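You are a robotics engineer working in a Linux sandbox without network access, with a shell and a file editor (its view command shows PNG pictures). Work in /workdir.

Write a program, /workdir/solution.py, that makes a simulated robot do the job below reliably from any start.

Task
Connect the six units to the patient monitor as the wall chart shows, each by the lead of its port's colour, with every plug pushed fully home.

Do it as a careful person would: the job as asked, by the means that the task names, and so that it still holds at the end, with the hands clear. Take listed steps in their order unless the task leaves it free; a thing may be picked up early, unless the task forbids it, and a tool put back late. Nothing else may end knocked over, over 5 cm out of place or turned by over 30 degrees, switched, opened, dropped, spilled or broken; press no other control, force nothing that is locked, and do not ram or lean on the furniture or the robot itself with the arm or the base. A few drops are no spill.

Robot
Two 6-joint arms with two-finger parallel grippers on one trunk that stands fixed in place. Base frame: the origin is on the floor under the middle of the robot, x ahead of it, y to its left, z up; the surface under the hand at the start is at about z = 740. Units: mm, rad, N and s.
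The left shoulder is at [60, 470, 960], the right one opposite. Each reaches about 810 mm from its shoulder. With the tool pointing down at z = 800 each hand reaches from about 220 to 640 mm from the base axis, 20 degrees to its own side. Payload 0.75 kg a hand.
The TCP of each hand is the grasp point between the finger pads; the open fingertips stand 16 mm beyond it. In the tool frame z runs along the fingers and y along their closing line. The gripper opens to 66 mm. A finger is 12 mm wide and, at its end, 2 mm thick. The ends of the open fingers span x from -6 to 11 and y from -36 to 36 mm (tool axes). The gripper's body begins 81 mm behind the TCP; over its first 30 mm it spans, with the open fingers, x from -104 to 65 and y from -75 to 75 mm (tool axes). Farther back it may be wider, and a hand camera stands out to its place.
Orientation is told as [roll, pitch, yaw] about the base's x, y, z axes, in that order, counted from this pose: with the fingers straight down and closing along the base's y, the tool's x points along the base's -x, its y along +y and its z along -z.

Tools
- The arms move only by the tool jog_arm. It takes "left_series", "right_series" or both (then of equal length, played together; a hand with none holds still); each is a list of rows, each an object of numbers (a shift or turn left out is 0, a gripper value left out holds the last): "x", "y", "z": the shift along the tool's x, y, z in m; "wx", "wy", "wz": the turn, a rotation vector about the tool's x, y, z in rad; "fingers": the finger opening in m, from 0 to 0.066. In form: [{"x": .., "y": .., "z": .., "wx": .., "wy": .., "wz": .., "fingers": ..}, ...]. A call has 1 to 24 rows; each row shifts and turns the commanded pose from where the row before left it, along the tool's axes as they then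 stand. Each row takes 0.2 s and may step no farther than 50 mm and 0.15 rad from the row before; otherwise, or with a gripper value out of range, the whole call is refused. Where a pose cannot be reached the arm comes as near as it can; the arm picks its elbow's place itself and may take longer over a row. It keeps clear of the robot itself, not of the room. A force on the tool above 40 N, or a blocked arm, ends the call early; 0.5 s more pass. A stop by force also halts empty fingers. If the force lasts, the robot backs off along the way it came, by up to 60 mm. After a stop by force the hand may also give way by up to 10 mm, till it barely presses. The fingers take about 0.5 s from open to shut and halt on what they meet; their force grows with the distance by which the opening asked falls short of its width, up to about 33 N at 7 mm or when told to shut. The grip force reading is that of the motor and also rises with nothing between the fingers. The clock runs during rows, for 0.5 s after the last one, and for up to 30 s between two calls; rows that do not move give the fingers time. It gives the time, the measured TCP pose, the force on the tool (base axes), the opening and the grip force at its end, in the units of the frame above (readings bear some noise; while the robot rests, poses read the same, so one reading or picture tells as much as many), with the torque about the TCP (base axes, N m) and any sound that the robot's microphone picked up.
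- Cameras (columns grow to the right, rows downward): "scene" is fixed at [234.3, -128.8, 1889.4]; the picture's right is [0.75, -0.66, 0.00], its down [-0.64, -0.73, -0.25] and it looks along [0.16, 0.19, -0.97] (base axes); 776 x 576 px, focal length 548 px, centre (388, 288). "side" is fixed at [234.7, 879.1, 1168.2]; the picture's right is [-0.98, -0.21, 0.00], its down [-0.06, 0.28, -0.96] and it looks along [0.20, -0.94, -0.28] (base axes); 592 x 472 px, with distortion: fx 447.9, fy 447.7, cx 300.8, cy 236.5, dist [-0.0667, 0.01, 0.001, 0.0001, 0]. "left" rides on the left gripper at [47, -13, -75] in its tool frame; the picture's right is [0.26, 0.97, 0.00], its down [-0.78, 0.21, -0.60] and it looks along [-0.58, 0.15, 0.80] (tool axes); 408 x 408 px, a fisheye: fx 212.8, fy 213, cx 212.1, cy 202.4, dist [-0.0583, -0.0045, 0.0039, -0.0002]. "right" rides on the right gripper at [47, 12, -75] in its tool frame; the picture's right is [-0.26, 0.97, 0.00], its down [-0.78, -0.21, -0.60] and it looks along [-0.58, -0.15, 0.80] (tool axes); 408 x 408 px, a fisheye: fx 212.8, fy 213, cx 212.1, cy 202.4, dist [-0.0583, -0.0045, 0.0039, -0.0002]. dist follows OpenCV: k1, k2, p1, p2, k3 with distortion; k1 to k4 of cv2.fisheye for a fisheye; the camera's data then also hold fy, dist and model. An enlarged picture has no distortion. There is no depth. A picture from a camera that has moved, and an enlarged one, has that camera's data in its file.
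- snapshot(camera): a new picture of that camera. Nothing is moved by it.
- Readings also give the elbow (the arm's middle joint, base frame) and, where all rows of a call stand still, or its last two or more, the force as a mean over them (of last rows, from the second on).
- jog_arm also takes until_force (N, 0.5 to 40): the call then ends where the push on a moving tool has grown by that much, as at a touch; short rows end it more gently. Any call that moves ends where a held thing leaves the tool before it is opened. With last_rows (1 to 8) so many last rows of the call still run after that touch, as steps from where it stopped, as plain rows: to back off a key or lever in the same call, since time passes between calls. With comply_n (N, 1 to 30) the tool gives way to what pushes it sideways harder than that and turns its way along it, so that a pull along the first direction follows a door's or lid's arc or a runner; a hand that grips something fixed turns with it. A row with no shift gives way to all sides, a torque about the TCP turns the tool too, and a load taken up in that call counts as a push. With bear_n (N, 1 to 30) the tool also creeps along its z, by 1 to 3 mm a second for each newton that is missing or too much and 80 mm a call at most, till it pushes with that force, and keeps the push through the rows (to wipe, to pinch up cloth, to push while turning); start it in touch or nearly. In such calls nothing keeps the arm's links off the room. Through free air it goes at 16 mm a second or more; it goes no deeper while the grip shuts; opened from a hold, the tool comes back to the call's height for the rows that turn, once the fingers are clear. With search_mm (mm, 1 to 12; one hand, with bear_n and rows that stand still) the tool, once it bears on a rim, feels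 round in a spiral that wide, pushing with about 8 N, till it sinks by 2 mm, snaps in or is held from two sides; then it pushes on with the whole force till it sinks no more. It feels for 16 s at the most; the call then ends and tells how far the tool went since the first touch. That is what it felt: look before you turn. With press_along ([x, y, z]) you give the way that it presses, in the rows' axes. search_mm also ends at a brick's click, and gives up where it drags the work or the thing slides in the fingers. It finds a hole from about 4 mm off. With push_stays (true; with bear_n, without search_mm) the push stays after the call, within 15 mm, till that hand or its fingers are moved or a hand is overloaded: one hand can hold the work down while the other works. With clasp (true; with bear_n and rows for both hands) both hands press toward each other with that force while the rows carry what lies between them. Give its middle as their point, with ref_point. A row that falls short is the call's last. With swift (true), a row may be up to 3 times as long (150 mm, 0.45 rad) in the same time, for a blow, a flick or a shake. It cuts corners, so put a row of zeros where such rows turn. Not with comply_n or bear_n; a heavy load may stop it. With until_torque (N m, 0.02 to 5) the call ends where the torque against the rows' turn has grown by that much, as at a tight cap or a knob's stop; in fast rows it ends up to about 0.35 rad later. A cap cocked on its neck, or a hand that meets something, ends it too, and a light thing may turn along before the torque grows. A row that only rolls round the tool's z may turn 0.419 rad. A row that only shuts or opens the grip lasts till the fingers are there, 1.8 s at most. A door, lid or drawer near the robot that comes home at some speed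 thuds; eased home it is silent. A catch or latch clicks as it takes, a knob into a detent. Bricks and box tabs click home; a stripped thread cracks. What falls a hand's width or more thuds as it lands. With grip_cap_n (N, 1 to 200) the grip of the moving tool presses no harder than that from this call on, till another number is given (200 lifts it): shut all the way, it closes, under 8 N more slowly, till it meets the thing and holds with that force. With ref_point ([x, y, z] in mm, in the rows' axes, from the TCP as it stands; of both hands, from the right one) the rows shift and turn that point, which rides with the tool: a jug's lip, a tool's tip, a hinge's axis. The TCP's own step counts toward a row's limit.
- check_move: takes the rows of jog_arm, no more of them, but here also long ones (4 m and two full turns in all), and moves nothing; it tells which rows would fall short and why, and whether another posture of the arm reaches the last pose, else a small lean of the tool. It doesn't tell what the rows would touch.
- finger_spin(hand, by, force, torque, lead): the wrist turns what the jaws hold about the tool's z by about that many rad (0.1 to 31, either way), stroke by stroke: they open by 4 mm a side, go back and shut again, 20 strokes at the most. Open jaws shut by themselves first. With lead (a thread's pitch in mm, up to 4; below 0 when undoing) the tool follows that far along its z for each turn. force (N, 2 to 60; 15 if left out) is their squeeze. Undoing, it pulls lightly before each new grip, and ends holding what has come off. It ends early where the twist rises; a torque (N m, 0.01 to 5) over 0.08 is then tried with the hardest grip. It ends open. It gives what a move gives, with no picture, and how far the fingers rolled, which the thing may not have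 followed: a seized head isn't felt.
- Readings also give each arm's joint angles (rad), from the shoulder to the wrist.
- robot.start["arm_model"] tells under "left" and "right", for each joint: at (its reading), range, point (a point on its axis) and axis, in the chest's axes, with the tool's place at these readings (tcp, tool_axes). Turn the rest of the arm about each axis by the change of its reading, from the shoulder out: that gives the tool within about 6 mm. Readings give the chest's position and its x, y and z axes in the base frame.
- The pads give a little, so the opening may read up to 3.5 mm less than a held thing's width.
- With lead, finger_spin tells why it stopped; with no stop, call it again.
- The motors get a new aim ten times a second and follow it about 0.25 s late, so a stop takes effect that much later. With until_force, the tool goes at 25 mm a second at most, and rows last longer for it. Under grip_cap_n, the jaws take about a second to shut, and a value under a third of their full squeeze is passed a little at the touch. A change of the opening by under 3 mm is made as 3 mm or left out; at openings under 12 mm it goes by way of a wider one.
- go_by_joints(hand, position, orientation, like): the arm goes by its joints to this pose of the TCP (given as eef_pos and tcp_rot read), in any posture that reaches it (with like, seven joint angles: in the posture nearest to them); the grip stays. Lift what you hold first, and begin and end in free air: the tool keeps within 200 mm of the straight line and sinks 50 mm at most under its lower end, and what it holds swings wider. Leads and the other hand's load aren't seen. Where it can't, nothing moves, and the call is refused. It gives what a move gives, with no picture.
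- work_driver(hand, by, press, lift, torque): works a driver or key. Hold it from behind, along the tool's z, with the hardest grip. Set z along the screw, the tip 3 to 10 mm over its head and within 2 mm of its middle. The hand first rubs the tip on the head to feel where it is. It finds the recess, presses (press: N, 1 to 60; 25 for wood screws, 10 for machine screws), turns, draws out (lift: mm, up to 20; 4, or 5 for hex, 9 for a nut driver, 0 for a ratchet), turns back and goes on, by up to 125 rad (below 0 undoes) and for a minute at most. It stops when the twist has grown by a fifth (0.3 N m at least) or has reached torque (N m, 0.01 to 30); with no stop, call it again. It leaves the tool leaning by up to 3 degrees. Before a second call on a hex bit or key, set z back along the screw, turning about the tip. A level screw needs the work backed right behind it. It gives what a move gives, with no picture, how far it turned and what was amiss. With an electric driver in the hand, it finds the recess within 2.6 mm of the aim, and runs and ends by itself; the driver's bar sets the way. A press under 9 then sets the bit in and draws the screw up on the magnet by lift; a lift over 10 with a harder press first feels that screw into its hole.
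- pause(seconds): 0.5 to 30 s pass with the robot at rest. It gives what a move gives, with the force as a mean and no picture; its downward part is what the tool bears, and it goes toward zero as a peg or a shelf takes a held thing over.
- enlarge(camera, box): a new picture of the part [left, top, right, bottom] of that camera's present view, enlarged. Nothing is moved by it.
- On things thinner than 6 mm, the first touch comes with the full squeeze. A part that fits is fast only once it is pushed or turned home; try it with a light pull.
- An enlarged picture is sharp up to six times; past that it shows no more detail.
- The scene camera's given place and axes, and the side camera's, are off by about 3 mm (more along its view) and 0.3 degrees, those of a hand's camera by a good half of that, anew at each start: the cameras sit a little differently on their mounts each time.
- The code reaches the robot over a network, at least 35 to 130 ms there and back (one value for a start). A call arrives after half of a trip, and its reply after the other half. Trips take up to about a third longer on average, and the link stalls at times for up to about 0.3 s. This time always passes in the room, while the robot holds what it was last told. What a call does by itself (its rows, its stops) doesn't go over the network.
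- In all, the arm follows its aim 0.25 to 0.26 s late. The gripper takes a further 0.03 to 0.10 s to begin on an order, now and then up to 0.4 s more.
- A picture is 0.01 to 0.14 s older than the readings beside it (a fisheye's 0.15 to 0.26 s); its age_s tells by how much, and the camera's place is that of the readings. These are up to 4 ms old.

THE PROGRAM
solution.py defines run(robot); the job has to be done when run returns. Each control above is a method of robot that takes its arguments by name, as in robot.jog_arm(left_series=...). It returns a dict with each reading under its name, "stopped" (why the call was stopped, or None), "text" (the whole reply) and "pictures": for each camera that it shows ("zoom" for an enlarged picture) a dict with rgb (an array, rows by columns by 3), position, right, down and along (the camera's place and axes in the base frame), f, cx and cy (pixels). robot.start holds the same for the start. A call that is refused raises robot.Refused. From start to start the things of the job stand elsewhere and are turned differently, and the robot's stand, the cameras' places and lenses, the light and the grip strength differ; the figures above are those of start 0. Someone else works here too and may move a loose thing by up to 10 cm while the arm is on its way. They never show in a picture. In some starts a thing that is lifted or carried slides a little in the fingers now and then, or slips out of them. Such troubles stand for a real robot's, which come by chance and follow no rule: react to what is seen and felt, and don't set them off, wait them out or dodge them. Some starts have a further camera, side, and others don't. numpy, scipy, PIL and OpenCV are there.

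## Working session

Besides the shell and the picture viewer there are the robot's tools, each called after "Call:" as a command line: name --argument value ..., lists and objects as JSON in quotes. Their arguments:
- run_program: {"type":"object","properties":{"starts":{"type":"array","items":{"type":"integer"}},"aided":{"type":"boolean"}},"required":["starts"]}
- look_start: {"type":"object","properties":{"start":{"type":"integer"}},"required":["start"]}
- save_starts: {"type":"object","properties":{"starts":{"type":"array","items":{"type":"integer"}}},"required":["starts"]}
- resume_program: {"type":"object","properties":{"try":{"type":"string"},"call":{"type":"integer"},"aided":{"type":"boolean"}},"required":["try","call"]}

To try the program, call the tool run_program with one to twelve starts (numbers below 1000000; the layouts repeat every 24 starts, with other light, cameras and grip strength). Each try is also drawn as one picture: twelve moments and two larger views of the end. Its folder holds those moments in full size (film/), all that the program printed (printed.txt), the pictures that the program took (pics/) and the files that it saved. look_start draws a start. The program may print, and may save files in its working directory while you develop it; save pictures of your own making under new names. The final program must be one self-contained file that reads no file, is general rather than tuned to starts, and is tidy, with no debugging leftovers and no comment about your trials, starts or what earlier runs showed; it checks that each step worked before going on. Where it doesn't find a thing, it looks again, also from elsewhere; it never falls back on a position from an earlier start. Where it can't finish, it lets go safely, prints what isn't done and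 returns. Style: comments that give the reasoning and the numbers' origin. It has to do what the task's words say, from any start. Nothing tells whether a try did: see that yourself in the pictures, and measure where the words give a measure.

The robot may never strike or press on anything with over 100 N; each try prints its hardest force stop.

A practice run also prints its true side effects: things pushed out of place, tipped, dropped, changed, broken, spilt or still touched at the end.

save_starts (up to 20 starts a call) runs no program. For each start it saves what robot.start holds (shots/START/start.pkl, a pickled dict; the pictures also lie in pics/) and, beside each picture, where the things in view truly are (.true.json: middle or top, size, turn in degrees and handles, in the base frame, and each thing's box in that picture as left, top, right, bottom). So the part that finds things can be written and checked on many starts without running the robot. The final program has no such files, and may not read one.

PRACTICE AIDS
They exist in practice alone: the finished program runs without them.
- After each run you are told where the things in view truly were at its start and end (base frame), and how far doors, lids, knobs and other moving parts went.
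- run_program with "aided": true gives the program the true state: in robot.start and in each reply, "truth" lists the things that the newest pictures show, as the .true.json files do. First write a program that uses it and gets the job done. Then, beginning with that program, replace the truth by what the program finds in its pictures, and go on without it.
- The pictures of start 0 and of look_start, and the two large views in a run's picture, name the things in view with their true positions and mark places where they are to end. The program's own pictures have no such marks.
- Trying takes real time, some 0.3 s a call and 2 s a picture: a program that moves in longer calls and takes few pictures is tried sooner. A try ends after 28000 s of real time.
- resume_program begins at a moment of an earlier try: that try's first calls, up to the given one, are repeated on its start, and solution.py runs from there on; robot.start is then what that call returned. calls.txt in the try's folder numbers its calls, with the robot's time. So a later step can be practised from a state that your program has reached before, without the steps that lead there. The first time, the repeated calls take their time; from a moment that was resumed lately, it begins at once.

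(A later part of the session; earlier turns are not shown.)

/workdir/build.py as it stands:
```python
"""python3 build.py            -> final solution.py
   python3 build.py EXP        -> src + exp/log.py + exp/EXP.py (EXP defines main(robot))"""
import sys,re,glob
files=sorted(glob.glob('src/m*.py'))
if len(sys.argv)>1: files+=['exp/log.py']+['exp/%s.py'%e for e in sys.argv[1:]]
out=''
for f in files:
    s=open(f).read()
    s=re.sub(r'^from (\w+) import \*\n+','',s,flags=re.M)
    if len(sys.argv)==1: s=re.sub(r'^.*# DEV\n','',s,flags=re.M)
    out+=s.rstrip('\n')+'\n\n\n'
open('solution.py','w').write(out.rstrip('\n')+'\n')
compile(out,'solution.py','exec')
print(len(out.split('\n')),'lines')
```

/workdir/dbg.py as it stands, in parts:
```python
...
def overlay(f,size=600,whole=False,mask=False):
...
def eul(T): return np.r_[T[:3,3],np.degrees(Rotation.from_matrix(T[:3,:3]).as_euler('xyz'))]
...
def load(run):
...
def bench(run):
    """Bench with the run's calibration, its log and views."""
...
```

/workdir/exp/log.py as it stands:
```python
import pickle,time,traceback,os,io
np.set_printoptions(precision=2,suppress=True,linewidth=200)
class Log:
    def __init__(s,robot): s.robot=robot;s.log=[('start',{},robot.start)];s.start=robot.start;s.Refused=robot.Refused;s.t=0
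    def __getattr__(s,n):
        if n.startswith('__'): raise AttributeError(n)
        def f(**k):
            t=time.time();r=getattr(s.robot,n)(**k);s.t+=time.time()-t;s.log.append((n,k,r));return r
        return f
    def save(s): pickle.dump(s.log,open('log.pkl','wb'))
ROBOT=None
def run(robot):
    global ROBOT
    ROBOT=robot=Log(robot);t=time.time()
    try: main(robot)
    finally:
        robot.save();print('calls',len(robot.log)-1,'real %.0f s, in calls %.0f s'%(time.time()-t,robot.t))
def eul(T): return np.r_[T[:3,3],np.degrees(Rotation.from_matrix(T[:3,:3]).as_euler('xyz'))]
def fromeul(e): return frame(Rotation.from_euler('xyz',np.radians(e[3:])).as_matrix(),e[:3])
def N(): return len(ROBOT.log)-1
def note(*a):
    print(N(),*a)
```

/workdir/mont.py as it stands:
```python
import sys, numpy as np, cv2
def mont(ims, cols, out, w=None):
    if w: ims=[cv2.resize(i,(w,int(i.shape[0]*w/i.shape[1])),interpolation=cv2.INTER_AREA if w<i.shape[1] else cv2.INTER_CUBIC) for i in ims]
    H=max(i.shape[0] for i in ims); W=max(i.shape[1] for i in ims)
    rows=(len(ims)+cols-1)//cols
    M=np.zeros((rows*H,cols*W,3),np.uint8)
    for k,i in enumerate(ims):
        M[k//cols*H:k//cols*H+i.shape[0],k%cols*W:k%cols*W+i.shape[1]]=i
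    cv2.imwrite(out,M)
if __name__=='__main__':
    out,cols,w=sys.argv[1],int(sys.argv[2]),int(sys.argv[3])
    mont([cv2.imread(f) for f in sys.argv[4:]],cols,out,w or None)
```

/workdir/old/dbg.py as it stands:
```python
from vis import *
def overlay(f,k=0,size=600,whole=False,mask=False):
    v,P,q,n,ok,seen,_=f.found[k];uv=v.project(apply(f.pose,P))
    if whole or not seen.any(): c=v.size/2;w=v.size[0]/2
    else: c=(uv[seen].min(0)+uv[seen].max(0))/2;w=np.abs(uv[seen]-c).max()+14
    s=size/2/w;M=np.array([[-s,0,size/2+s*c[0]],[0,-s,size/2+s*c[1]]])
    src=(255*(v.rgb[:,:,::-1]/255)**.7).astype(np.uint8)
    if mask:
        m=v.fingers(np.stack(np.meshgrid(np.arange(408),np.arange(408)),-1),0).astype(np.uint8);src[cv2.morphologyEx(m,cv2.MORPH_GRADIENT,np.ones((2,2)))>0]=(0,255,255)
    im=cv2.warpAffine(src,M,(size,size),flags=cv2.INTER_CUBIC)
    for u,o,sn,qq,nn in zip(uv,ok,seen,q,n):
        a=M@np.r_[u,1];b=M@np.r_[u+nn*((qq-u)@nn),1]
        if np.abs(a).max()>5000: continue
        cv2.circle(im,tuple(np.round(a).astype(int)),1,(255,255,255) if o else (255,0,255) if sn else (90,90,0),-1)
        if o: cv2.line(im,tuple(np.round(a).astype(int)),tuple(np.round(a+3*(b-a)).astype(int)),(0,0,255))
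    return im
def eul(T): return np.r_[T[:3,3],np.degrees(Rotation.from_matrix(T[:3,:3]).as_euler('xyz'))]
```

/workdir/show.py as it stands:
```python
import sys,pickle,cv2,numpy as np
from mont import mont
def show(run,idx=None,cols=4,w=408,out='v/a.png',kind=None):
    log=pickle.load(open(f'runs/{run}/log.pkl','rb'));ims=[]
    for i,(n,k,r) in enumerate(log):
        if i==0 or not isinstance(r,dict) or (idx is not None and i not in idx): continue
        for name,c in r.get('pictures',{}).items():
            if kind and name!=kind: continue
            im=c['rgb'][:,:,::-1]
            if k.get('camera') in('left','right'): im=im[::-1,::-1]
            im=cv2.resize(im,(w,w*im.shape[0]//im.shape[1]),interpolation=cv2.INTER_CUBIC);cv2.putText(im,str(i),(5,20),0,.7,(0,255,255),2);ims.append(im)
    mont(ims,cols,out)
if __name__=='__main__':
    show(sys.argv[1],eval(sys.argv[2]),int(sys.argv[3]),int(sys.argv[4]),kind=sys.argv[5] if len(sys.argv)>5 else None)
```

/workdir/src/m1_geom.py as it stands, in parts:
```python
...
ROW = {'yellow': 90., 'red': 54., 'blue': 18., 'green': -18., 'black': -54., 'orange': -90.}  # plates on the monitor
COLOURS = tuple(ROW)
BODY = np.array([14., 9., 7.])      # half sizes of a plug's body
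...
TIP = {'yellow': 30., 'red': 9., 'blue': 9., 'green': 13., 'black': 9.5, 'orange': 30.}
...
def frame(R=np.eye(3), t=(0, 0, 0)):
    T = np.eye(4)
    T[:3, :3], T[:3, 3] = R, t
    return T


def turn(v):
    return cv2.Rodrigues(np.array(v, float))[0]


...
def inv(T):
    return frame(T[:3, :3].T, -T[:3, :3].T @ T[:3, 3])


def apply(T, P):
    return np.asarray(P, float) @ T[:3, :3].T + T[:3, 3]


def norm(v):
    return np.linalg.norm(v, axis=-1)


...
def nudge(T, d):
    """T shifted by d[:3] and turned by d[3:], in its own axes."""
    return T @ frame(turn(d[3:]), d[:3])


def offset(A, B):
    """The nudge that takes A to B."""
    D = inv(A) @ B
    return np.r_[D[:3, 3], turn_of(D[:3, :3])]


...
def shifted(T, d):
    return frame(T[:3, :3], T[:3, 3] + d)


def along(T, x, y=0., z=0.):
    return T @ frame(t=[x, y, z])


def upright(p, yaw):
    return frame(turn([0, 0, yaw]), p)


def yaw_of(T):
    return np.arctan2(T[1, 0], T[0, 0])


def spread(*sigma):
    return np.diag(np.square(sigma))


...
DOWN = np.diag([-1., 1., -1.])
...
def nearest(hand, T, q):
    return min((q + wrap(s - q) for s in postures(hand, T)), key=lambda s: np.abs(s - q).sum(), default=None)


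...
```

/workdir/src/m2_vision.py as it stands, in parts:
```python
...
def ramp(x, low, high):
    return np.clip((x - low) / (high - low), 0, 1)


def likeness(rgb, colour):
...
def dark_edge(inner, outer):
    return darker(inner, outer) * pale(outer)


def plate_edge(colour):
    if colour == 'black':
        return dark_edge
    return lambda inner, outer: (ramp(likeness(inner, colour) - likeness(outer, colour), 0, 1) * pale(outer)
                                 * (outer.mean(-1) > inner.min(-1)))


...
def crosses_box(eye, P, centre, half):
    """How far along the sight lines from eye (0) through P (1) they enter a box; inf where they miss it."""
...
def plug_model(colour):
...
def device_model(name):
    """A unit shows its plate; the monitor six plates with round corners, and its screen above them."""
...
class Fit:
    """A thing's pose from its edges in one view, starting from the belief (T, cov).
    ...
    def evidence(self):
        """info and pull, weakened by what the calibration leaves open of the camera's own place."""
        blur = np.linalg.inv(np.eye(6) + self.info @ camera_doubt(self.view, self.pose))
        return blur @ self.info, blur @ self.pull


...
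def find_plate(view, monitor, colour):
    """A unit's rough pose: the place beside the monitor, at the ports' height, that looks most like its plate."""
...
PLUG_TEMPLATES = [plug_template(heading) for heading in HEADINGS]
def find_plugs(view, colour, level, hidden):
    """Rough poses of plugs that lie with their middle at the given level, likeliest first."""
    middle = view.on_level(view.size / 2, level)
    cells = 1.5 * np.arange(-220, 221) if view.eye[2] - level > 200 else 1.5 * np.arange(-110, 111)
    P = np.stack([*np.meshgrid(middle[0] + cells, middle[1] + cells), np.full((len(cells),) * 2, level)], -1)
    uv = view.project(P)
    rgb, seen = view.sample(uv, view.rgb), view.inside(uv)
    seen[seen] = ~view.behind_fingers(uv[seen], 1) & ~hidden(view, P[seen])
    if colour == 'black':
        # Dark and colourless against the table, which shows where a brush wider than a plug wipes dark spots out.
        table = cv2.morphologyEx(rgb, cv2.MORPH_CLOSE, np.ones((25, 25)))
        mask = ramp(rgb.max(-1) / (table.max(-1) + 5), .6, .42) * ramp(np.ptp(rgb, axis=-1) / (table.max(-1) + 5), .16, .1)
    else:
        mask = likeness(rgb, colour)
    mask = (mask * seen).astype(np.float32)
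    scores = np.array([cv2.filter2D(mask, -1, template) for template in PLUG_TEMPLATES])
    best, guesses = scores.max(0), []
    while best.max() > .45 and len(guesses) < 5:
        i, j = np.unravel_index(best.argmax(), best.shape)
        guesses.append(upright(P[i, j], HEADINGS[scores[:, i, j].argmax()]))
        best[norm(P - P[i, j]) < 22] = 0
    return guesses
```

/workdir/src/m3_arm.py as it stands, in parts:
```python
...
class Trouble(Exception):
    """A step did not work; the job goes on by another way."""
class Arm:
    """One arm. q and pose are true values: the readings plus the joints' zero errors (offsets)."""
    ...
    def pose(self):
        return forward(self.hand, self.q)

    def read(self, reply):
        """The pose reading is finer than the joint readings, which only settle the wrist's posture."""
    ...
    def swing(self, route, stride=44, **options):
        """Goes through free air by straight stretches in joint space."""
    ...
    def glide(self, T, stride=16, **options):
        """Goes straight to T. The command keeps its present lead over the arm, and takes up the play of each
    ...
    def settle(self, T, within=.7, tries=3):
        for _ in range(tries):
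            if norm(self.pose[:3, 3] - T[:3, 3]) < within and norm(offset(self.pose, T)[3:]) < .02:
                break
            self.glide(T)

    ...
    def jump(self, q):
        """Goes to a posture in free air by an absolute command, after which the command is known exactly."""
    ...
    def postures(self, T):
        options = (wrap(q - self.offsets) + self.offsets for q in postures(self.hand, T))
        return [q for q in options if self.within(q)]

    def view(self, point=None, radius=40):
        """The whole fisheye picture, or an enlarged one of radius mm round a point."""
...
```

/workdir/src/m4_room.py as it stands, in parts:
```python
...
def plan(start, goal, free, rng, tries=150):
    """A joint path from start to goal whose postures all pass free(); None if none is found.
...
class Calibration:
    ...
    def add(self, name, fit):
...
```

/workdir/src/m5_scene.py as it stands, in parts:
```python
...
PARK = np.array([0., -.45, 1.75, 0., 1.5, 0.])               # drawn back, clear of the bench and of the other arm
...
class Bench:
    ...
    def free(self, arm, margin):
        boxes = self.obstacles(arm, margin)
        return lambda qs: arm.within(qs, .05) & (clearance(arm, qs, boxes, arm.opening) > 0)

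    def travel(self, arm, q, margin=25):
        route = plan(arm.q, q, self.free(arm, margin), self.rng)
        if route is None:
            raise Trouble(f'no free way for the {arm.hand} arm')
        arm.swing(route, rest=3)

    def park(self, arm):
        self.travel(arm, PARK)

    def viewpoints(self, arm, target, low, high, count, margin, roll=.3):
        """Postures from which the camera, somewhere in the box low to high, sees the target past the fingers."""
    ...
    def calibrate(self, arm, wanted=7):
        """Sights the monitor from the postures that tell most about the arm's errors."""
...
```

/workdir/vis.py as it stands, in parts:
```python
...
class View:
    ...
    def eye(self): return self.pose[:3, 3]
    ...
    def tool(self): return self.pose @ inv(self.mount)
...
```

View /workdir/v/a.png

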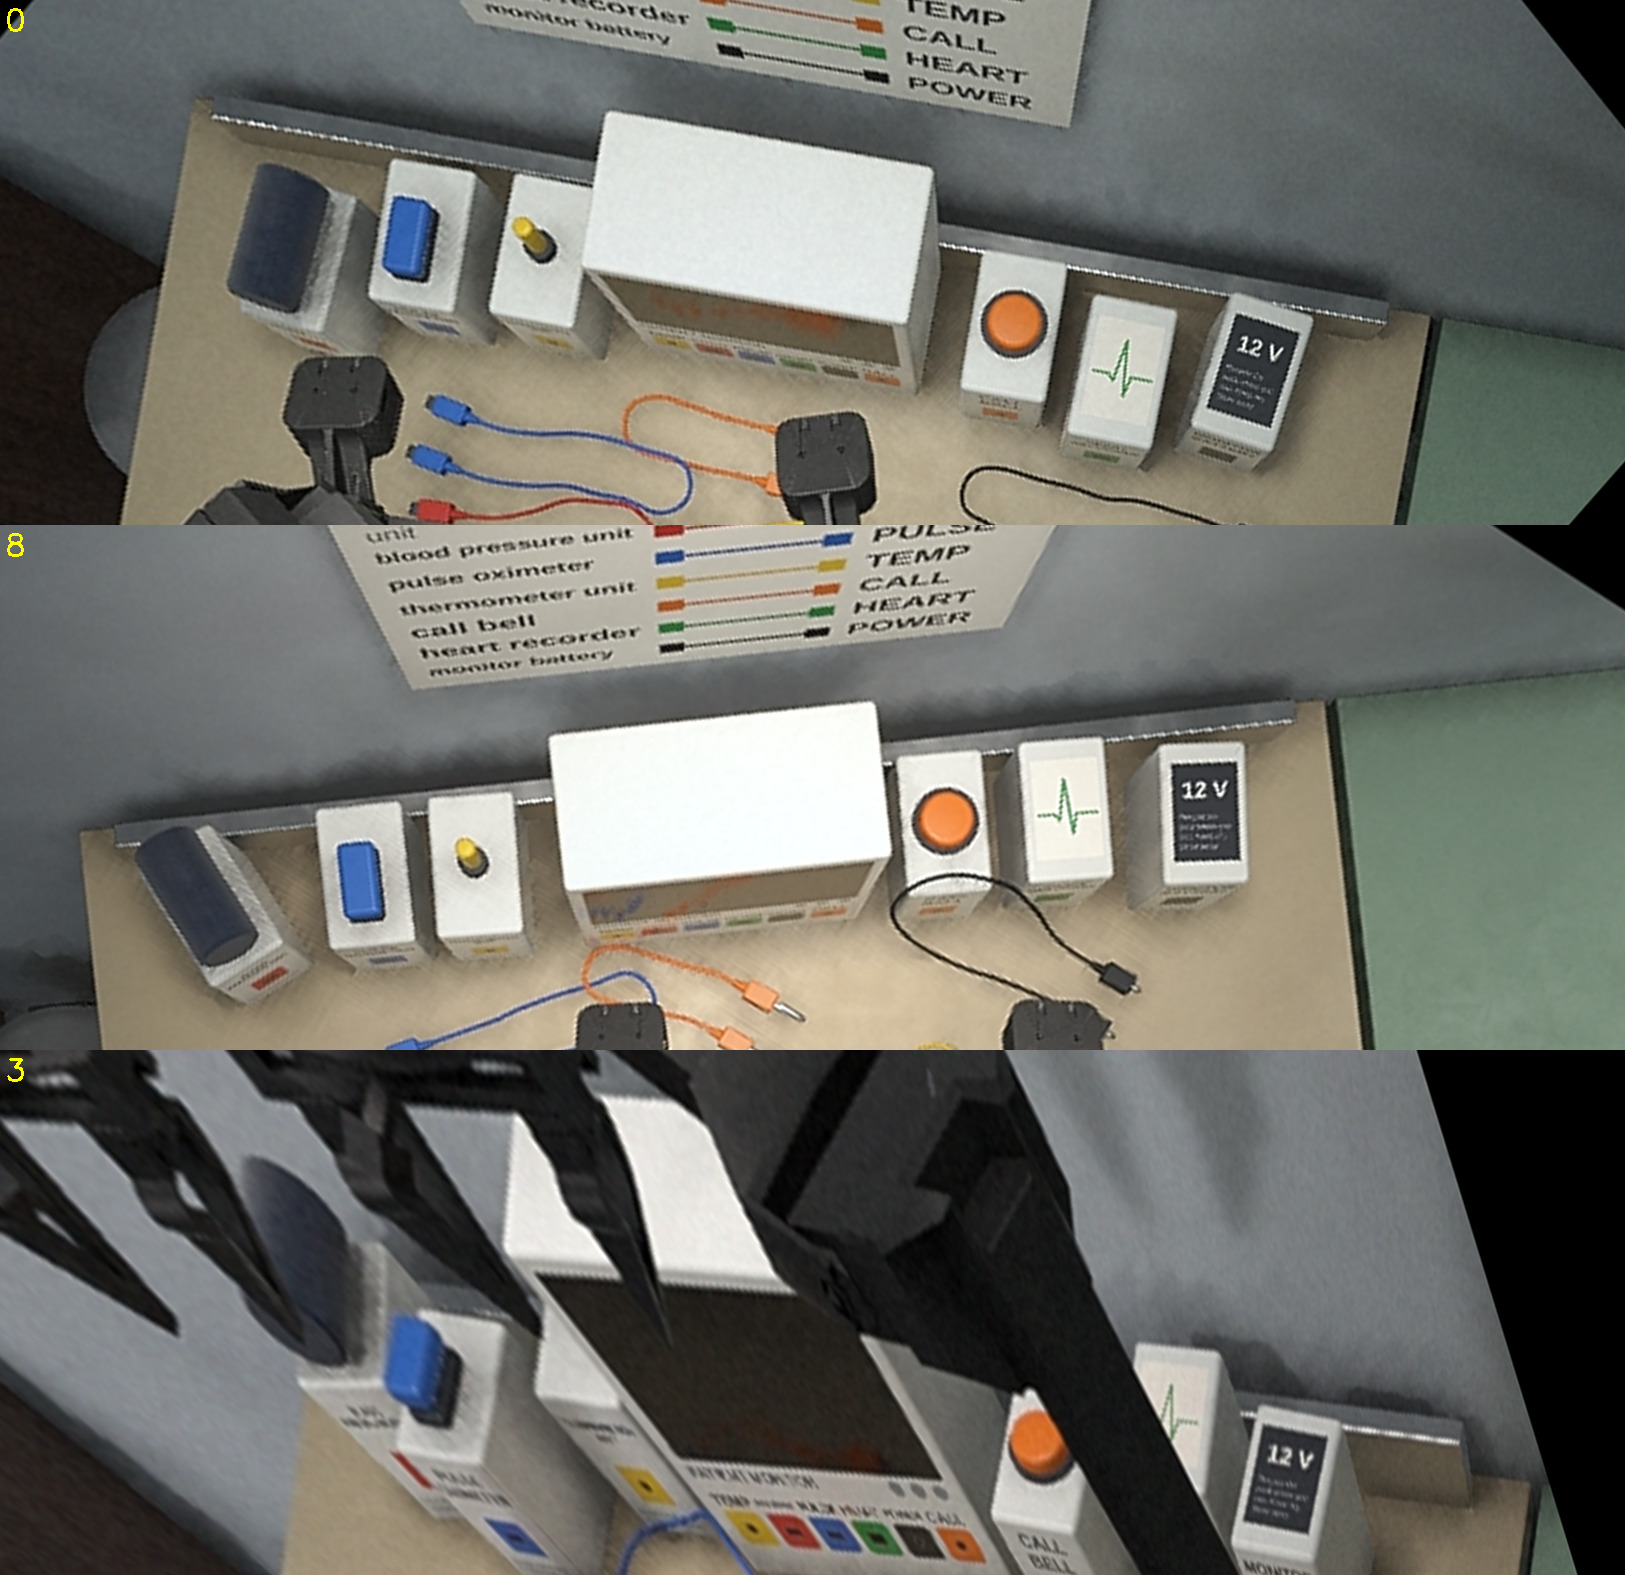

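```bash
cd /workdir && stat -c '%y %n' runs/013_start*/{cal.pkl,film.png,calls.txt} && head -c 600 runs/013_start0/calls.txt && python3 - <<'EOF'
s=open('src/m2_vision.py').read()
s=s.replace('''    if colour == 'black':
        return dark_edge
''','''    if colour == 'black':  # the blue and the green plate are dark too
        return lambda inner, outer: dark_edge(inner, outer) * (1 - likeness(inner, 'blue') - likeness(inner, 'green'))
''')
s=s.replace('''        # Dark and colourless against the table, which shows where a brush wider than a plug wipes dark spots out.
        table = cv2.morphologyEx(rgb, cv2.MORPH_CLOSE, np.ones((25, 25)))
        mask = ramp(rgb.max(-1) / (table.max(-1) + 5), .6, .42) * ramp(np.ptp(rgb, axis=-1) / (table.max(-1) + 5), .16, .1)
''','''        # Dark and colourless against the brightest surface within 45 mm, which is the table.
        table = cv2.dilate(cv2.erode(rgb.max(-1), np.ones((11, 11))), np.ones((71, 71))) + 5
        mask = ramp(rgb.max(-1) / table, .6, .42) * ramp(np.ptp(rgb, axis=-1) / table, .16, .1)
''')
s=s.replace('''    while best.max() > .45 and len(guesses) < 5:''','''    while best.max() > .55 and len(guesses) < 5:''')
s=s.replace('''        best[norm(P - P[i, j]) < 22] = 0
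''','''        best[norm(P - apply(guesses[-1], [-8, 0, 0])) < 24] = 0
''')
s=s.replace('''    cells = 1.5 * np.arange(-220, 221) if view.eye[2] - level > 200 else 1.5 * np.arange(-110, 111)
''','''    half = min(norm(middle - view.eye) * view.size[0] / view.f[0] * .75, 330)
    cells = np.arange(-half, half, 1.5)
''')
open('src/m2_vision.py','w').write(s)
EOF
cat > t3.py <<'EOF'
from dbg import *
import time
ims=[]
for run in sys.argv[1:]:
    B,log,V=bench(run);M=B.devices['monitor'];idx=[i for i in V if log[i][0]=='enlarge'];idx=idx[7:11]+idx[-4:]
    for i in idx[:2]+idx[4:6]:
        v=V[i]
        for c in COLOURS:
            t=time.time();T=find_plate(v,M,c)
            if T is None: continue
            f=Fit(v,T,spread(3,3,1,.004,.004,.15),device_model(c))
            if f.share>.7 and f.hits>60: B.devices[c]=f.pose
    print({c:eul(inv(M)@T)[[0,1,5]].round().tolist() for c,T in B.devices.items()})
    for i in [i for i in idx if i>idx[1] and i<=idx[3]+1 or i>idx[5]]:
        v=V[i];o=[]
        for c in COLOURS:
            for T in find_plugs(v,c,B.table+7,B.hidden):
                f=Fit(v,T,spread(3,3,1,.03,.03,.12),plug_model(c),B.hidden);o.append('%s %d %.2f'%(c,f.hits,f.share));ims.append(overlay(f,200))
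        print(i,', '.join(o))
mont(ims[:63],9,'v/a.png')
EOF
python3 t3.py 013_start0 013_start8
```

```text
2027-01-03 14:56:07.785531740 +0000 runs/013_start0/cal.pkl
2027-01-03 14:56:04.947019888 +0000 runs/013_start8/cal.pkl
1970-01-01 00:00:00.000000000 +0000 runs/013_start0/film.png
1970-01-01 00:00:00.000000000 +0000 runs/013_start8/film.png
1970-01-01 00:00:00.000000000 +0000 runs/013_start0/calls.txt
1970-01-01 00:00:00.000000000 +0000 runs/013_start8/calls.txt
1 1.8 s go_by_joints
2 3.8 s go_by_joints
3 8.1 s jog_arm
4 8.2 s enlarge
5 10.1 s jog_arm
6 10.2 s enlarge
7 14.3 s jog_arm
8 17.9 s jog_arm
9 18.0 s enlarge
10 23.8 s jog_arm
11 23.9 s enlarge
12 28.0 s jog_arm
13 31.4 s jog_arm
14 31.5 s enlarge
15 34.1 s jog_arm
16 34.2 s enlarge
17 38.4 s jog_arm
18 43.4 s jog_arm
19 43.5 s enlarge
20 47.0 s jog_arm
21 47.1 s enlarge
22 49.2 s jog_arm
23 49.3 s enlarge
24 52.4 s jog_arm
25 52.5 s enlarge
26 52.6 s snapshot
27 55.5 s jog_arm
28 55.7 s enlarge
29 55.8 s snapshot
30 59.1 s jog_arm
31 63.1 s jog_arm
32 63.2 s enlarge
33 65.3 s jog_arm
34 65.4{'monitor': [0.0, 0.0, 0.0], 'yellow': [-17.0, 190.0, -1.0], 'blue': [-22.0, 286.0, 0.0], 'red': [-53.0, 387.0, -5.0], 'black': [-15.0, -380.0, -8.0], 'green': [-33.0, -284.0, -1.0], 'orange': [-13.0, -194.0, -0.0]}
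25 red 113 0.88, red 103 0.80, black 14 0.58, black 0 0.00, black 42 0.71, black 19 0.29, black 6 0.46
28 yellow 76 0.75, yellow 75 0.85, red 116 0.93, red 49 0.82, red 51 0.41, black 0 0.00, black 11 0.17, black 28 0.32, black 38 0.37, black 12 0.20, orange 117 0.94, orange 118 0.93
55 black 118 0.93, black 12 0.67, black 74 0.67, black 56 0.45, black 32 0.60
58 green 90 1.00, green 89 1.00, black 31 0.46, black 19 0.58, black 49 0.61, black 56 0.52, black 28 0.70
{'monitor': [0.0, 0.0, 0.0], 'yellow': [-2.0, 199.0, -2.0], 'blue': [-2.0, 286.0, -0.0], 'red': [-6.0, 388.0, 26.0], 'black': [-23.0, -389.0, -4.0], 'green': [-8.0, -280.0, -2.0]}
28 red 73 1.00, red 73 1.00, blue 107 0.85, blue 70 0.82, black 33 0.35, black 50 0.70, black 11 0.48, black 43 0.53, black 34 0.54
31 yellow 116 0.93, yellow 46 0.37, blue 129 1.00, blue 60 1.00, black 37 0.41, orange 63 0.81, orange 62 0.75, orange 24 0.24
56 black 68 0.86, black 24 0.43, black 32 0.40, black 47 0.66, black 41 0.40
59 yellow 86 0.83, yellow 108 0.84, green 41 0.75, black 18 0.62, black 11 0.14, black 27 0.38, black 15 0.43, black 11 0.34, orange 66 0.92, orange 56 0.45
```

View /workdir/v/a.png

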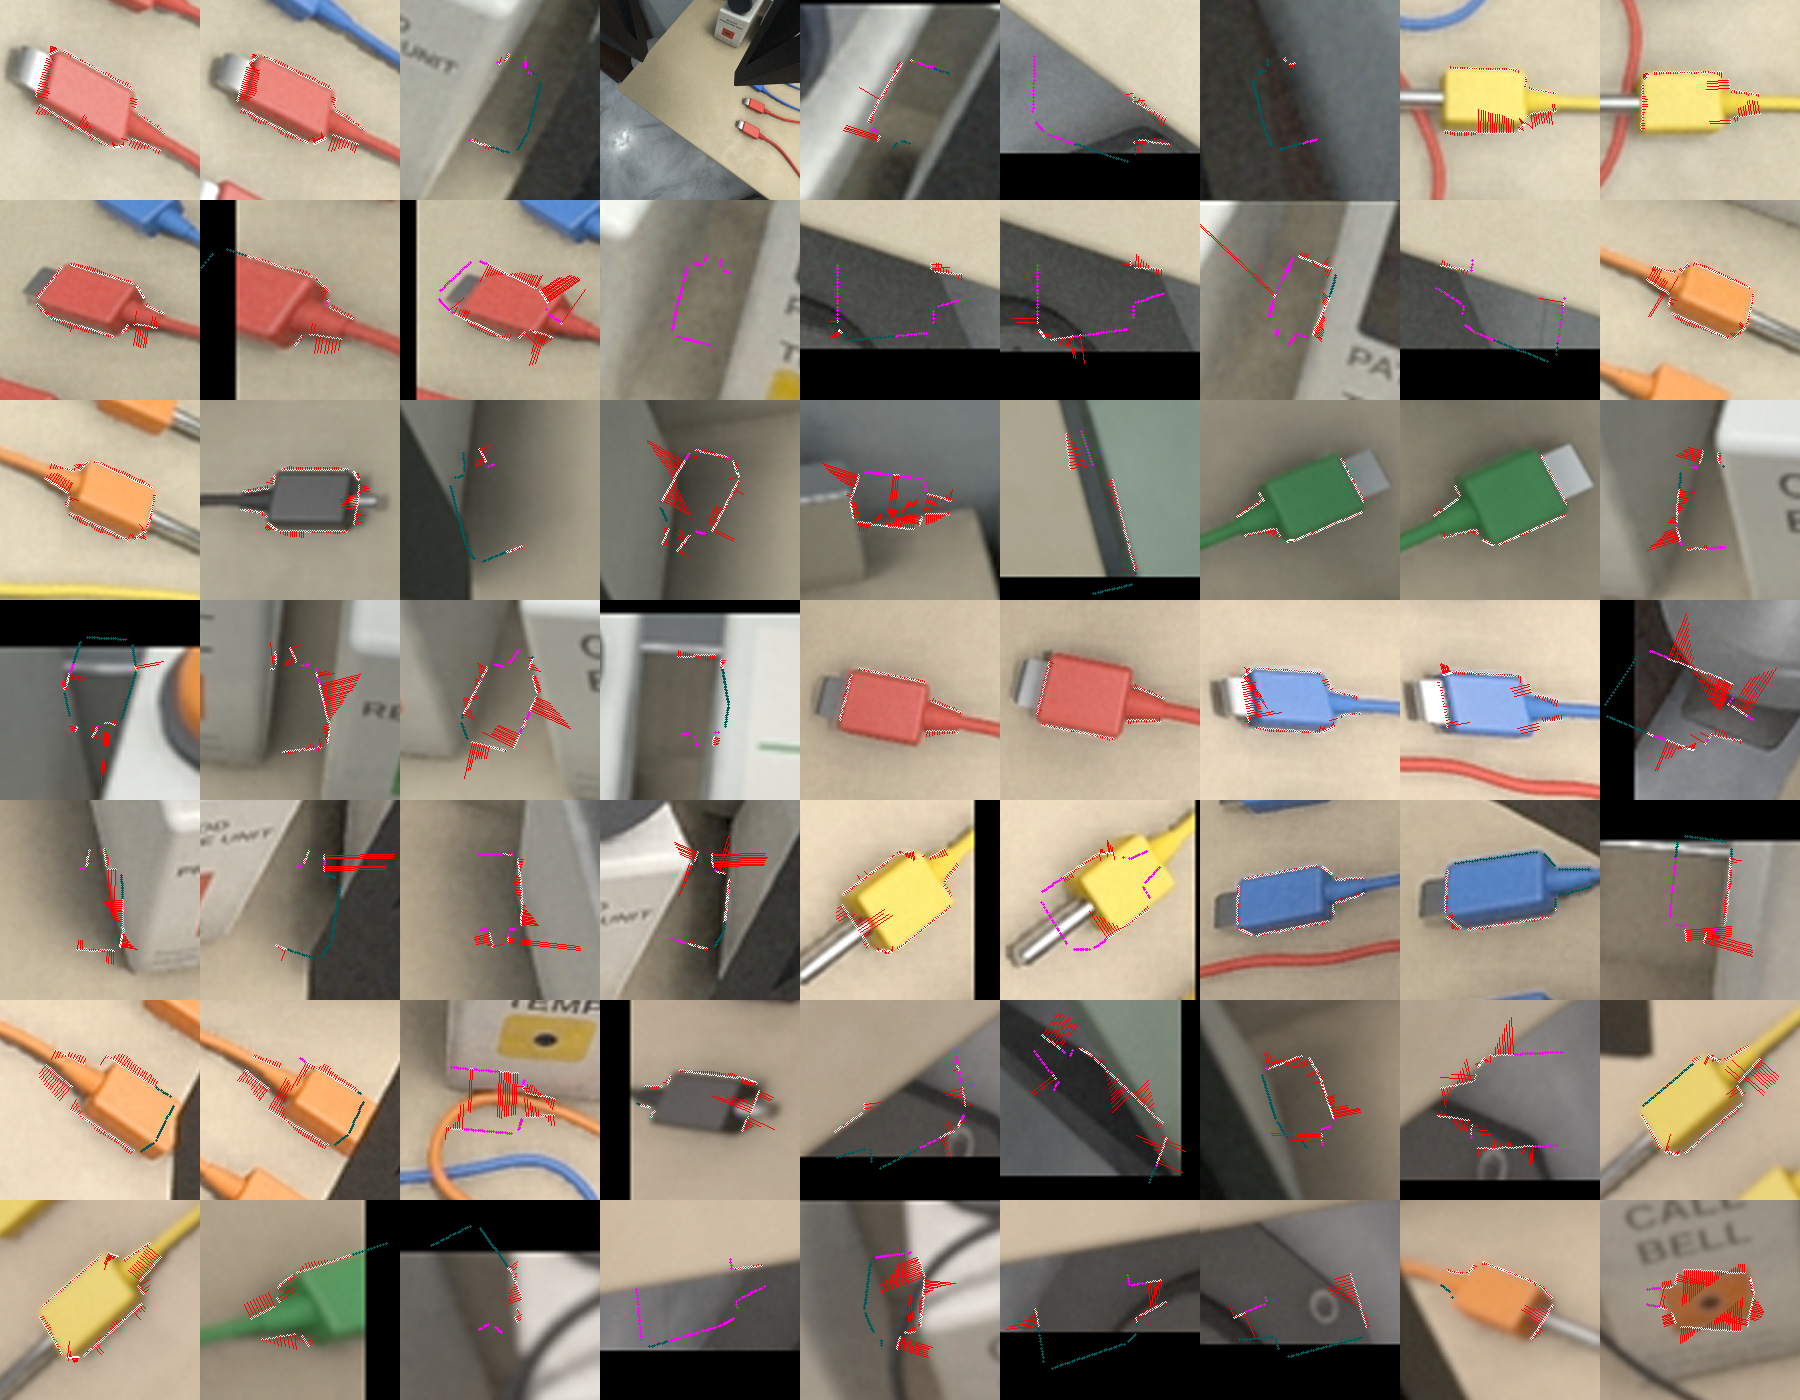

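```bash
cd /workdir && python3 - <<'EOF'
s=open('src/m2_vision.py').read()
s=s.replace('''    mask = (mask * seen).astype(np.float32)
    scores = np.array([cv2.filter2D(mask, -1, template) for template in PLUG_TEMPLATES])
''','''    # Shadows and the floor are dark as well, so a black plug must be seen to have the table all round it.
    scores = np.array([cv2.filter2D(np.float32(mask * seen), -1, template) for template in PLUG_TEMPLATES])
    if colour == 'black':
        scores += [cv2.filter2D(np.float32(~seen), -1, np.minimum(template, 0)) for template in PLUG_TEMPLATES]
''')
open('src/m2_vision.py','w').write(s)
s=open('src/m5_scene.py').read()
s+='''
    def look(self, arm, target, low, high, radius, margin=25):
        """An enlarged view of a target from the nearest free posture with the camera in a box relative to it."""
        options = self.viewpoints(arm, target, target + low, target + high, 30, margin + 5)
        if not len(options):
            raise Trouble(f'the {arm.hand} camera finds no place to look from')
        self.travel(arm, min(options, key=lambda q: norm(q - arm.q) - 3 * np.sign(q[4])), margin)
        return arm.view(target, radius)

    def find_units(self, arm):
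        """Looks along the arm's side of the monitor, further views following only while a unit is missing."""
        monitor = self.devices['monitor']
        for y, x in ((240, -250), (370, -250), (170, -170), (300, -170), (450, -220), (540, -250), (280, -300)):
            if sum(T[1, 3] * arm.side > monitor[1, 3] * arm.side for T in self.devices.values()) == 3:
                return
            view = self.look(arm, apply(monitor, [-15, arm.side * y, 0]), [x - 30, -60, 150], [x + 30, 60, 200], 125)
            for colour in COLOURS:
                guess = None if colour in self.devices else find_plate(view, monitor, colour)
                if guess is not None:
                    fit = Fit(view, guess, spread(3, 3, 1, .004, .004, .2), device_model(colour))
                    note(colour, fit.hits, eul(inv(monitor) @ fit.pose))  # DEV
                    if fit.share > .7 and fit.hits > 55:
                        self.calibration.add(colour, fit)
'''
open('src/m5_scene.py','w').write(s)
s=open('exp/log.py').read()
s=s.replace("def N(): return len(ROBOT.log)-1","BASE=0\ndef N(): return len(ROBOT.log)-1+BASE")
s+='''
def save(B):
    for a in B.arms: a.robot=None
    class P(pickle.Pickler):
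        def persistent_id(s,o): return o.__name__ if isinstance(o,type) and globals().get(o.__name__) is o and o.__module__==Arm.__module__ else None
    P(open('state_%d.pkl'%N(),'wb')).dump(B);note('saved')
    for a in B.arms: a.robot=ROBOT
def restore(run,n):
    global BASE
    class U(pickle.Unpickler):
        def persistent_load(s,p): return globals()[p]
    B=U(open('/workdir/runs/%s/state_%d.pkl'%(run,n),'rb')).load();BASE=n
    for a in B.arms: a.robot=ROBOT
    return B
def extra(r): return [l for l in r['text'].split('\\n') if l and not l.startswith(('left_','right_','time','chest'))]
'''
open('exp/log.py','w').write(s)
EOF
cat > src/m6_job.py <<'EOF'
from m5_scene import *

# ---------------------------------------------------------------- handling plugs
PICK_OPENING = 36.  # 9 mm to spare on each side of a plug, and still clear of its twin 46 mm away


def grip_pose(tilt):
    """The tool in a plug's frame: leaning back by tilt, the lower corner of the fingertips (10, 15.5 in the tool's
    x and z) 1 mm above the plug's underside, and the pads on the middle of the body."""
    R = turn([0, -tilt, 0]) @ DOWN
    return frame(R, np.array([-1 + 2.5 * tilt, 0, 1 - BODY[2]]) - R @ [10, 0, 15.5])


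def fuse(T, cov, fit):
    """The belief (T, cov) after a fit that started from it."""
    info, pull = fit.evidence()
    cov = np.linalg.inv(np.linalg.inv(cov) + info)
    return nudge(T, cov @ (pull + info @ offset(T, fit.pose))), cov


class Job(Bench):
    def plugs_in(self, view, colour):
        fits = [Fit(view, guess, spread(2.5, 2.5, 1.5, .03, .03, .1), plug_model(colour), self.hidden)
                for guess in find_plugs(view, colour, self.table + BODY[2], self.hidden)]
        return [fit for fit in fits if fit.share > .7 and fit.hits > 55]

    def pick(self, arm, colour, plug, tilt, near):
        grip = grip_pose(tilt)
        self.travel(arm, nearest(arm.hand, shifted(plug @ grip, [0, 0, 55]), near), 10, PICK_OPENING)
        fits = self.plugs_in(arm.view(plug[:3, 3], 40), colour)
        fit = min(fits, key=lambda fit: norm(fit.pose[:3, 3] - plug[:3, 3]))
        note('standoff', fit.hits, fit.share, eul(inv(plug) @ fit.pose))  # DEV
        plug, cov = fuse(upright(fit.pose[:3, 3], yaw_of(fit.pose)), spread(3, 3, 1.5, .05, .05, .1), fit)
        arm.glide(shifted(plug @ grip, [0, 0, 8]))
        fit = Fit(arm.view(plug[:3, 3], 26), plug, cov + spread(.7, .7, .7, .01, .01, .01), plug_model(colour))
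        note('near', fit.hits, fit.share, eul(inv(plug) @ fit.pose), eul(fit.pose))  # DEV
        plug = fit.pose
        arm.settle(plug @ grip)
        arm.held = inv(arm.pose) @ plug
        note('grip at', eul(grip @ arm.held))  # DEV
        arm.grip(0)
        note('shut', arm.opening, arm.reply[arm.hand + '_gripper_force'])  # DEV
        arm.glide(shifted(arm.pose, [0, 0, 35]))
        self.inspect(arm, colour, grip)

    def inspect(self, arm, colour, grip):
        # The pads centre the plug and square it up; only its pitch and its place between them are free.
        P = grip @ arm.held
        pitch = np.arctan2(-P[2, 0], P[0, 0])
        guess = inv(grip) @ frame(turn([0, pitch, 0]), P[:3, 3] * [1, 0, 1])
        view = arm.view(apply(arm.pose, guess[:3, 3]), 26)
        fit = Fit(view, view.tool @ guess, spread(1.5, .6, 1.5, .015, .05, .01), plug_model(colour))
        arm.held = inv(view.tool) @ fit.pose
        note('in hand', fit.hits, fit.share, eul(grip @ arm.held))  # DEV
EOF
python3 - <<'EOF'
s=open('/workdir/src/m5_scene.py').read()
s=s.replace("def travel(self, arm, q, margin=25):","def travel(self, arm, q, margin=25, opening=None):").replace("arm.swing(route, rest=3)","arm.swing(route, rest=3, fingers=opening)")
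open('/workdir/src/m5_scene.py','w').write(s)
EOF
cat > exp/common.py <<'EOF'
def prepare(robot):
    B=Job(robot)
    for a in B.arms: a.jump(PARK)
    for a in B.arms:
        B.calibrate(a);B.park(a)
    for a in B.arms:
        B.find_units(a);B.park(a)
    save(B);return B
def port_of(B,dev,col): return along(B.devices[dev],0,ROW[col] if dev=='monitor' else 0)
def say(A,P,col,tag):
    note(tag,eul(inv(P)@along(A.pose@A.held,14+TIP[col])),'F',P[:3,:3].T@A.force,A.opening,extra(A.reply))
def held_hides(A):
    def h(view,P):
        T=inv(view.tool@A.held);e=apply(T,view.eye);P=apply(T,P)
        return (crosses_box(e,P,[0,0,0],BODY+1)<1)|(crosses_box(e,P,[0,0,0],[50,5,5])<1)
    return h
def approach(B,A,dev,col,gaps=(30,12)):
    at=lambda gap:along(port_of(B,dev,col),-14-TIP[col]-gap)@inv(A.held)
    q=nearest(A.hand,at(gaps[0]+15),A.q);route=plan(A.q,q,B.free(A,6),B.rng);A.swing(route,stride=25)
    for gap in gaps:
        A.glide(at(gap),rest=2);P=port_of(B,dev,col);say(A,P,col,'at')
        v=A.view(P[:3,3]+[0,0,5],60 if dev=='monitor' else 35)
        f=Fit(v,B.devices[dev],spread(1,1,1,.003,.003,.004 if dev=='monitor' else .02),device_model(dev),held_hides(A))
        note('dev',f.hits,'%.2f'%f.share,eul(inv(B.devices[dev])@f.pose))
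        if f.hits>25: B.devices[dev]=f.pose
    A.glide(at(3),rest=2);say(A,port_of(B,dev,col),col,'at')
EOF
cat > exp/e5.py <<'EOF'
def main(robot):
    B=prepare(robot);A=B.arms[0];col='blue'
    v=B.look(A,np.array([460,330,747.]),[-130,-30,200],[-70,30,260],110)
    fs=B.plugs_in(v,col);print([eul(f.pose) for f in fs])
    T=min((f.pose for f in fs),key=lambda T:T[0,3])
    G=T@grip_pose(np.pi/4);print(A.postures(G))
    B.pick(A,col,T,np.pi/4,A.postures(G)[0]);save(B)
    approach(B,A,'monitor',col);save(B)
EOF
python3 build.py common e5; python3 -c "
from dbg import *
from m6_job import *
for t in (0,20,30,45,55): print(t,grip_pose(np.radians(t))[:3,3])"
```

```text
1083 lines
0 [9.  0.  9.5]
20 [ 3.97  0.   11.99]
30 [ 1.22  0.   12.42]
45 [-2.93  0.   12.03]
55 [-5.56  0.   11.08]
```

Call:
run_program --starts '[0]'

```text
start 0: the program ran to its end; ended at 137 s after 63 calls; force stops 0; side effects: pm blue lead a is still touched; picture: runs/014_start0/film.png
truly, at the start (base frame, mm): red lead middle [367.0, 210.0, 743.0]; red plug middle [372.0, 341.0, 747.0], turned -7.0 degrees; red plug middle [417.0, 335.0, 747.0], turned -7.0 degrees; blue lead middle [457.0, 209.0, 744.0]; blue plug middle [462.0, 339.0, 747.0], turned -21.0 degrees; blue plug middle [505.0, 323.0, 747.0], turned -21.0 degrees; yellow lead middle [385.0, 20.0, 743.0]; yellow plug middle [348.0, 116.0, 747.0], turned 8.0 degrees; yellow plug middle [394.0, 123.0, 747.0], turned 8.0 degrees; orange lead middle [486.0, 119.0, 743.0]; orange plug middle [439.0, 27.0, 747.0], turned 166.0 degrees; orange plug middle [483.0, 16.0, 747.0], turned 166.0 degrees; green lead middle [263.0, -135.0, 743.0]; green plug middle [282.0, -263.0, 747.0], turned -161.0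 degrees; green plug middle [325.0, -248.0, 747.0], turned -161.0 degrees; black lead middle [415.0, -226.0, 743.0]
truly, at the end (base frame, mm): red lead middle [367.0, 210.0, 743.0]; red plug middle [372.0, 341.0, 747.0], turned -7.0 degrees; red plug middle [417.0, 335.0, 747.0], turned -7.0 degrees; blue lead middle [441.0, 105.0, 755.0]; blue plug middle [516.0, 56.0, 779.0], turned -100.0 degrees; blue plug middle [471.0, 264.0, 747.0], turned -24.0 degrees; yellow lead middle [385.0, 20.0, 743.0]; yellow plug middle [348.0, 116.0, 747.0], turned 8.0 degrees; yellow plug middle [394.0, 123.0, 747.0], turned 8.0 degrees; orange lead middle [488.0, 113.0, 743.0]; orange plug middle [453.0, 13.0, 747.0], turned 169.0 degrees; orange plug middle [483.0, 16.0, 747.0], turned 166.0 degrees; green lead middle [263.0, -135.0, 743.0]; green plug middle [282.0, -263.0, 747.0], turned -161.0 degrees; green plug middle [325.0, -248.0, 747.0], turned -161.0 degrees; black lead middle [415.0, -226.0, 743.0]
519953
28 right [ 0.72  0.33  2.37  2.71  0.92 -2.16] 493 1.00 [544.07  43.14 789.71   0.95  -0.64  -9.26]
28       [ 1.33  0.18  0.02 -2.56 -0.35 -6.75] [539.68  40.75 779.35   0.     0.    -8.96] 739.354771449847
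30 right [ 1.44  0.92  0.99  1.95 -1.31 -0.76] 484 0.98 [538.22  38.42 779.57  -0.02   0.24  -9.1 ]
30       [ 1.17  0.28 -0.06 -2.6  -0.34 -6.76] [538.81  39.69 779.22   0.     0.    -9.08] 739.2241650825699
32 right [ 1.3   1.07  0.75  2.06 -1.45 -2.35] 381 0.98 [538.11  38.54 778.33  -0.18   0.18  -9.41]
32       [ 1.23  0.17  0.08 -2.59 -0.32 -6.68] [538.28  39.23 779.37   0.     0.    -9.15] 739.3713127125127
34 right [ 1.4   0.5   1.42  2.13 -1.07 -0.43] 479 0.97 [538.4   38.63 779.77   0.03  -0.22  -9.28]
34       [ 1.24  0.11  0.12 -2.56 -0.33 -6.67] [537.92  38.93 779.48   0.     0.    -9.21] 739.4837897850579
37 right [ 1.23  0.4   2.22  1.15 -0.88 -1.55] 490 1.00 [537.42  39.51 778.94   0.05   0.11  -9.24]
37       [ 1.23  0.06  0.17 -2.53 -0.35 -6.69] [537.67  38.6  779.4    0.     0.    -9.24] 739.3961618162771
41 yellow 96 [-17.08 189.64   0.05   0.01  -0.    -0.99]
41 blue 77 [-22.51 286.75   0.47   0.02   0.01   0.62]
41 black 51 [-43.02 328.34   0.42   0.03   0.03 -16.18]
44 green 96 [ -32.37 -283.94    0.34   -0.      0.04   -0.97]
44 black 96 [ -10.76 -193.02   -0.28   -0.01    0.      0.23]
44 orange 96 [ -11.2  -193.25    0.1    -0.01   -0.01    0.09]
45 saved
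[array([498.83, 326.06, 747.35,   0.61,  -0.36,  70.18]), array([456.14, 342.42, 747.05,   1.19,  -0.31,  69.66])]
[array([-0.65,  0.77,  1.7 ,  0.84,  1.14, -2.41]), array([-0.65,  0.77,  1.7 , -2.3 , -1.14,  0.74])]
49 standoff 79 1.0 [ 0.98  0.11  0.03 -1.54 -0.51 -0.65]
51 near 107 1.0 [-0.33 -0.01  0.29  0.41  0.38  0.16] [456.25 342.89 747.53  -0.    -0.2   69.15]
54 grip at [-0.43  0.61 -0.41  0.12 -0.09 -0.11]
55 shut 16.7 32.6
57 in hand 25 1.0 [-0.51  0.18 -0.32  0.18  0.06 -0.28]
57 saved
59 at [-29.47   0.92  -0.98  -0.17   0.04  -0.09] F [-6.39  6.09  3.49] 16.7 ["left joints allow a turn about the tool's z of: [4.712, -1.222]"]
60 dev 27 1.00 [ 0.14  0.05  0.64  0.01  0.   -0.  ]
61 at [-10.84   0.73   0.47   0.07   0.03   0.05] F [-6.78  6.81  3.63] 16.7 ["left joints allow a turn about the tool's z of: [4.712, -1.396]"]
62 dev 24 1.00 [-0.37  0.    0.3   0.08  0.02 -0.05]
63 at [-3.15 -2.87 -0.34 -0.04 -0.24 -0.15] F [-7.52  6.51  3.42] 16.7 ["left joints allow a turn about the tool's z of: [4.538, -1.396]"]
63 saved
calls 63 real 126 s, in calls 120 s
```

```bash
cd /workdir; python3 show.py 014_start0 "range(45,64)" 3 600; cat an.py
```

```text
from arm import *
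import pickle,sys
np.set_printoptions(precision=1,suppress=True,linewidth=220,sign=' ',floatmode='fixed')
def replay(run,h):
    log=pickle.load(open(f'runs/{run}/log.pkl','rb'))
    class R: start=log[0][2]
    A=Arm(R,h);C=forward(h,A.aim);out=[]
    for i,(n,k,r) in enumerate(log):
        if n=='go_by_joints' and k['hand']==h: C=frame(rpy(k['orientation']),k['position']);A.read(r);A.aim=nearest(h,C,A.q)
        if n!='jog_arm' or h+'_series' not in k: continue
        path=[A.aim]
        for row in k[h+'_series']:
            C=nudge(C,np.array([row.get(a,0) for a in('x','y','z','wx','wy','wz')])*[1e3,1e3,1e3,1,1,1]);path.append(nearest(h,C,path[-1]))
        q0=A.q;A.read(r);a0=A.aim;A.aim=path[-1]
        out.append((i,a0,A.aim,q0,A.q,np.array(r[h+'_joint angles'])[[0,1,3,4,5,6]]*SIGNS[h],A.force,path,k,r))
        if r['stopped']: A.aim=A.q.copy();C=A.pose
    return out
if __name__=='__main__':
    for i,a0,a,q0,q,qr,F,path,k,r in replay(sys.argv[1],sys.argv[2]):
        f=lambda x:' '.join('%6.1f'%v for v in x)
        print('%3d'%i,'dA',f((a-a0)*1e3),'| dq',f((q-q0)*1e3),'| e',f((a-q)*1e3),'| qr-q',' '.join('%4.1f'%v for v in (qr-q)*1e3))
```

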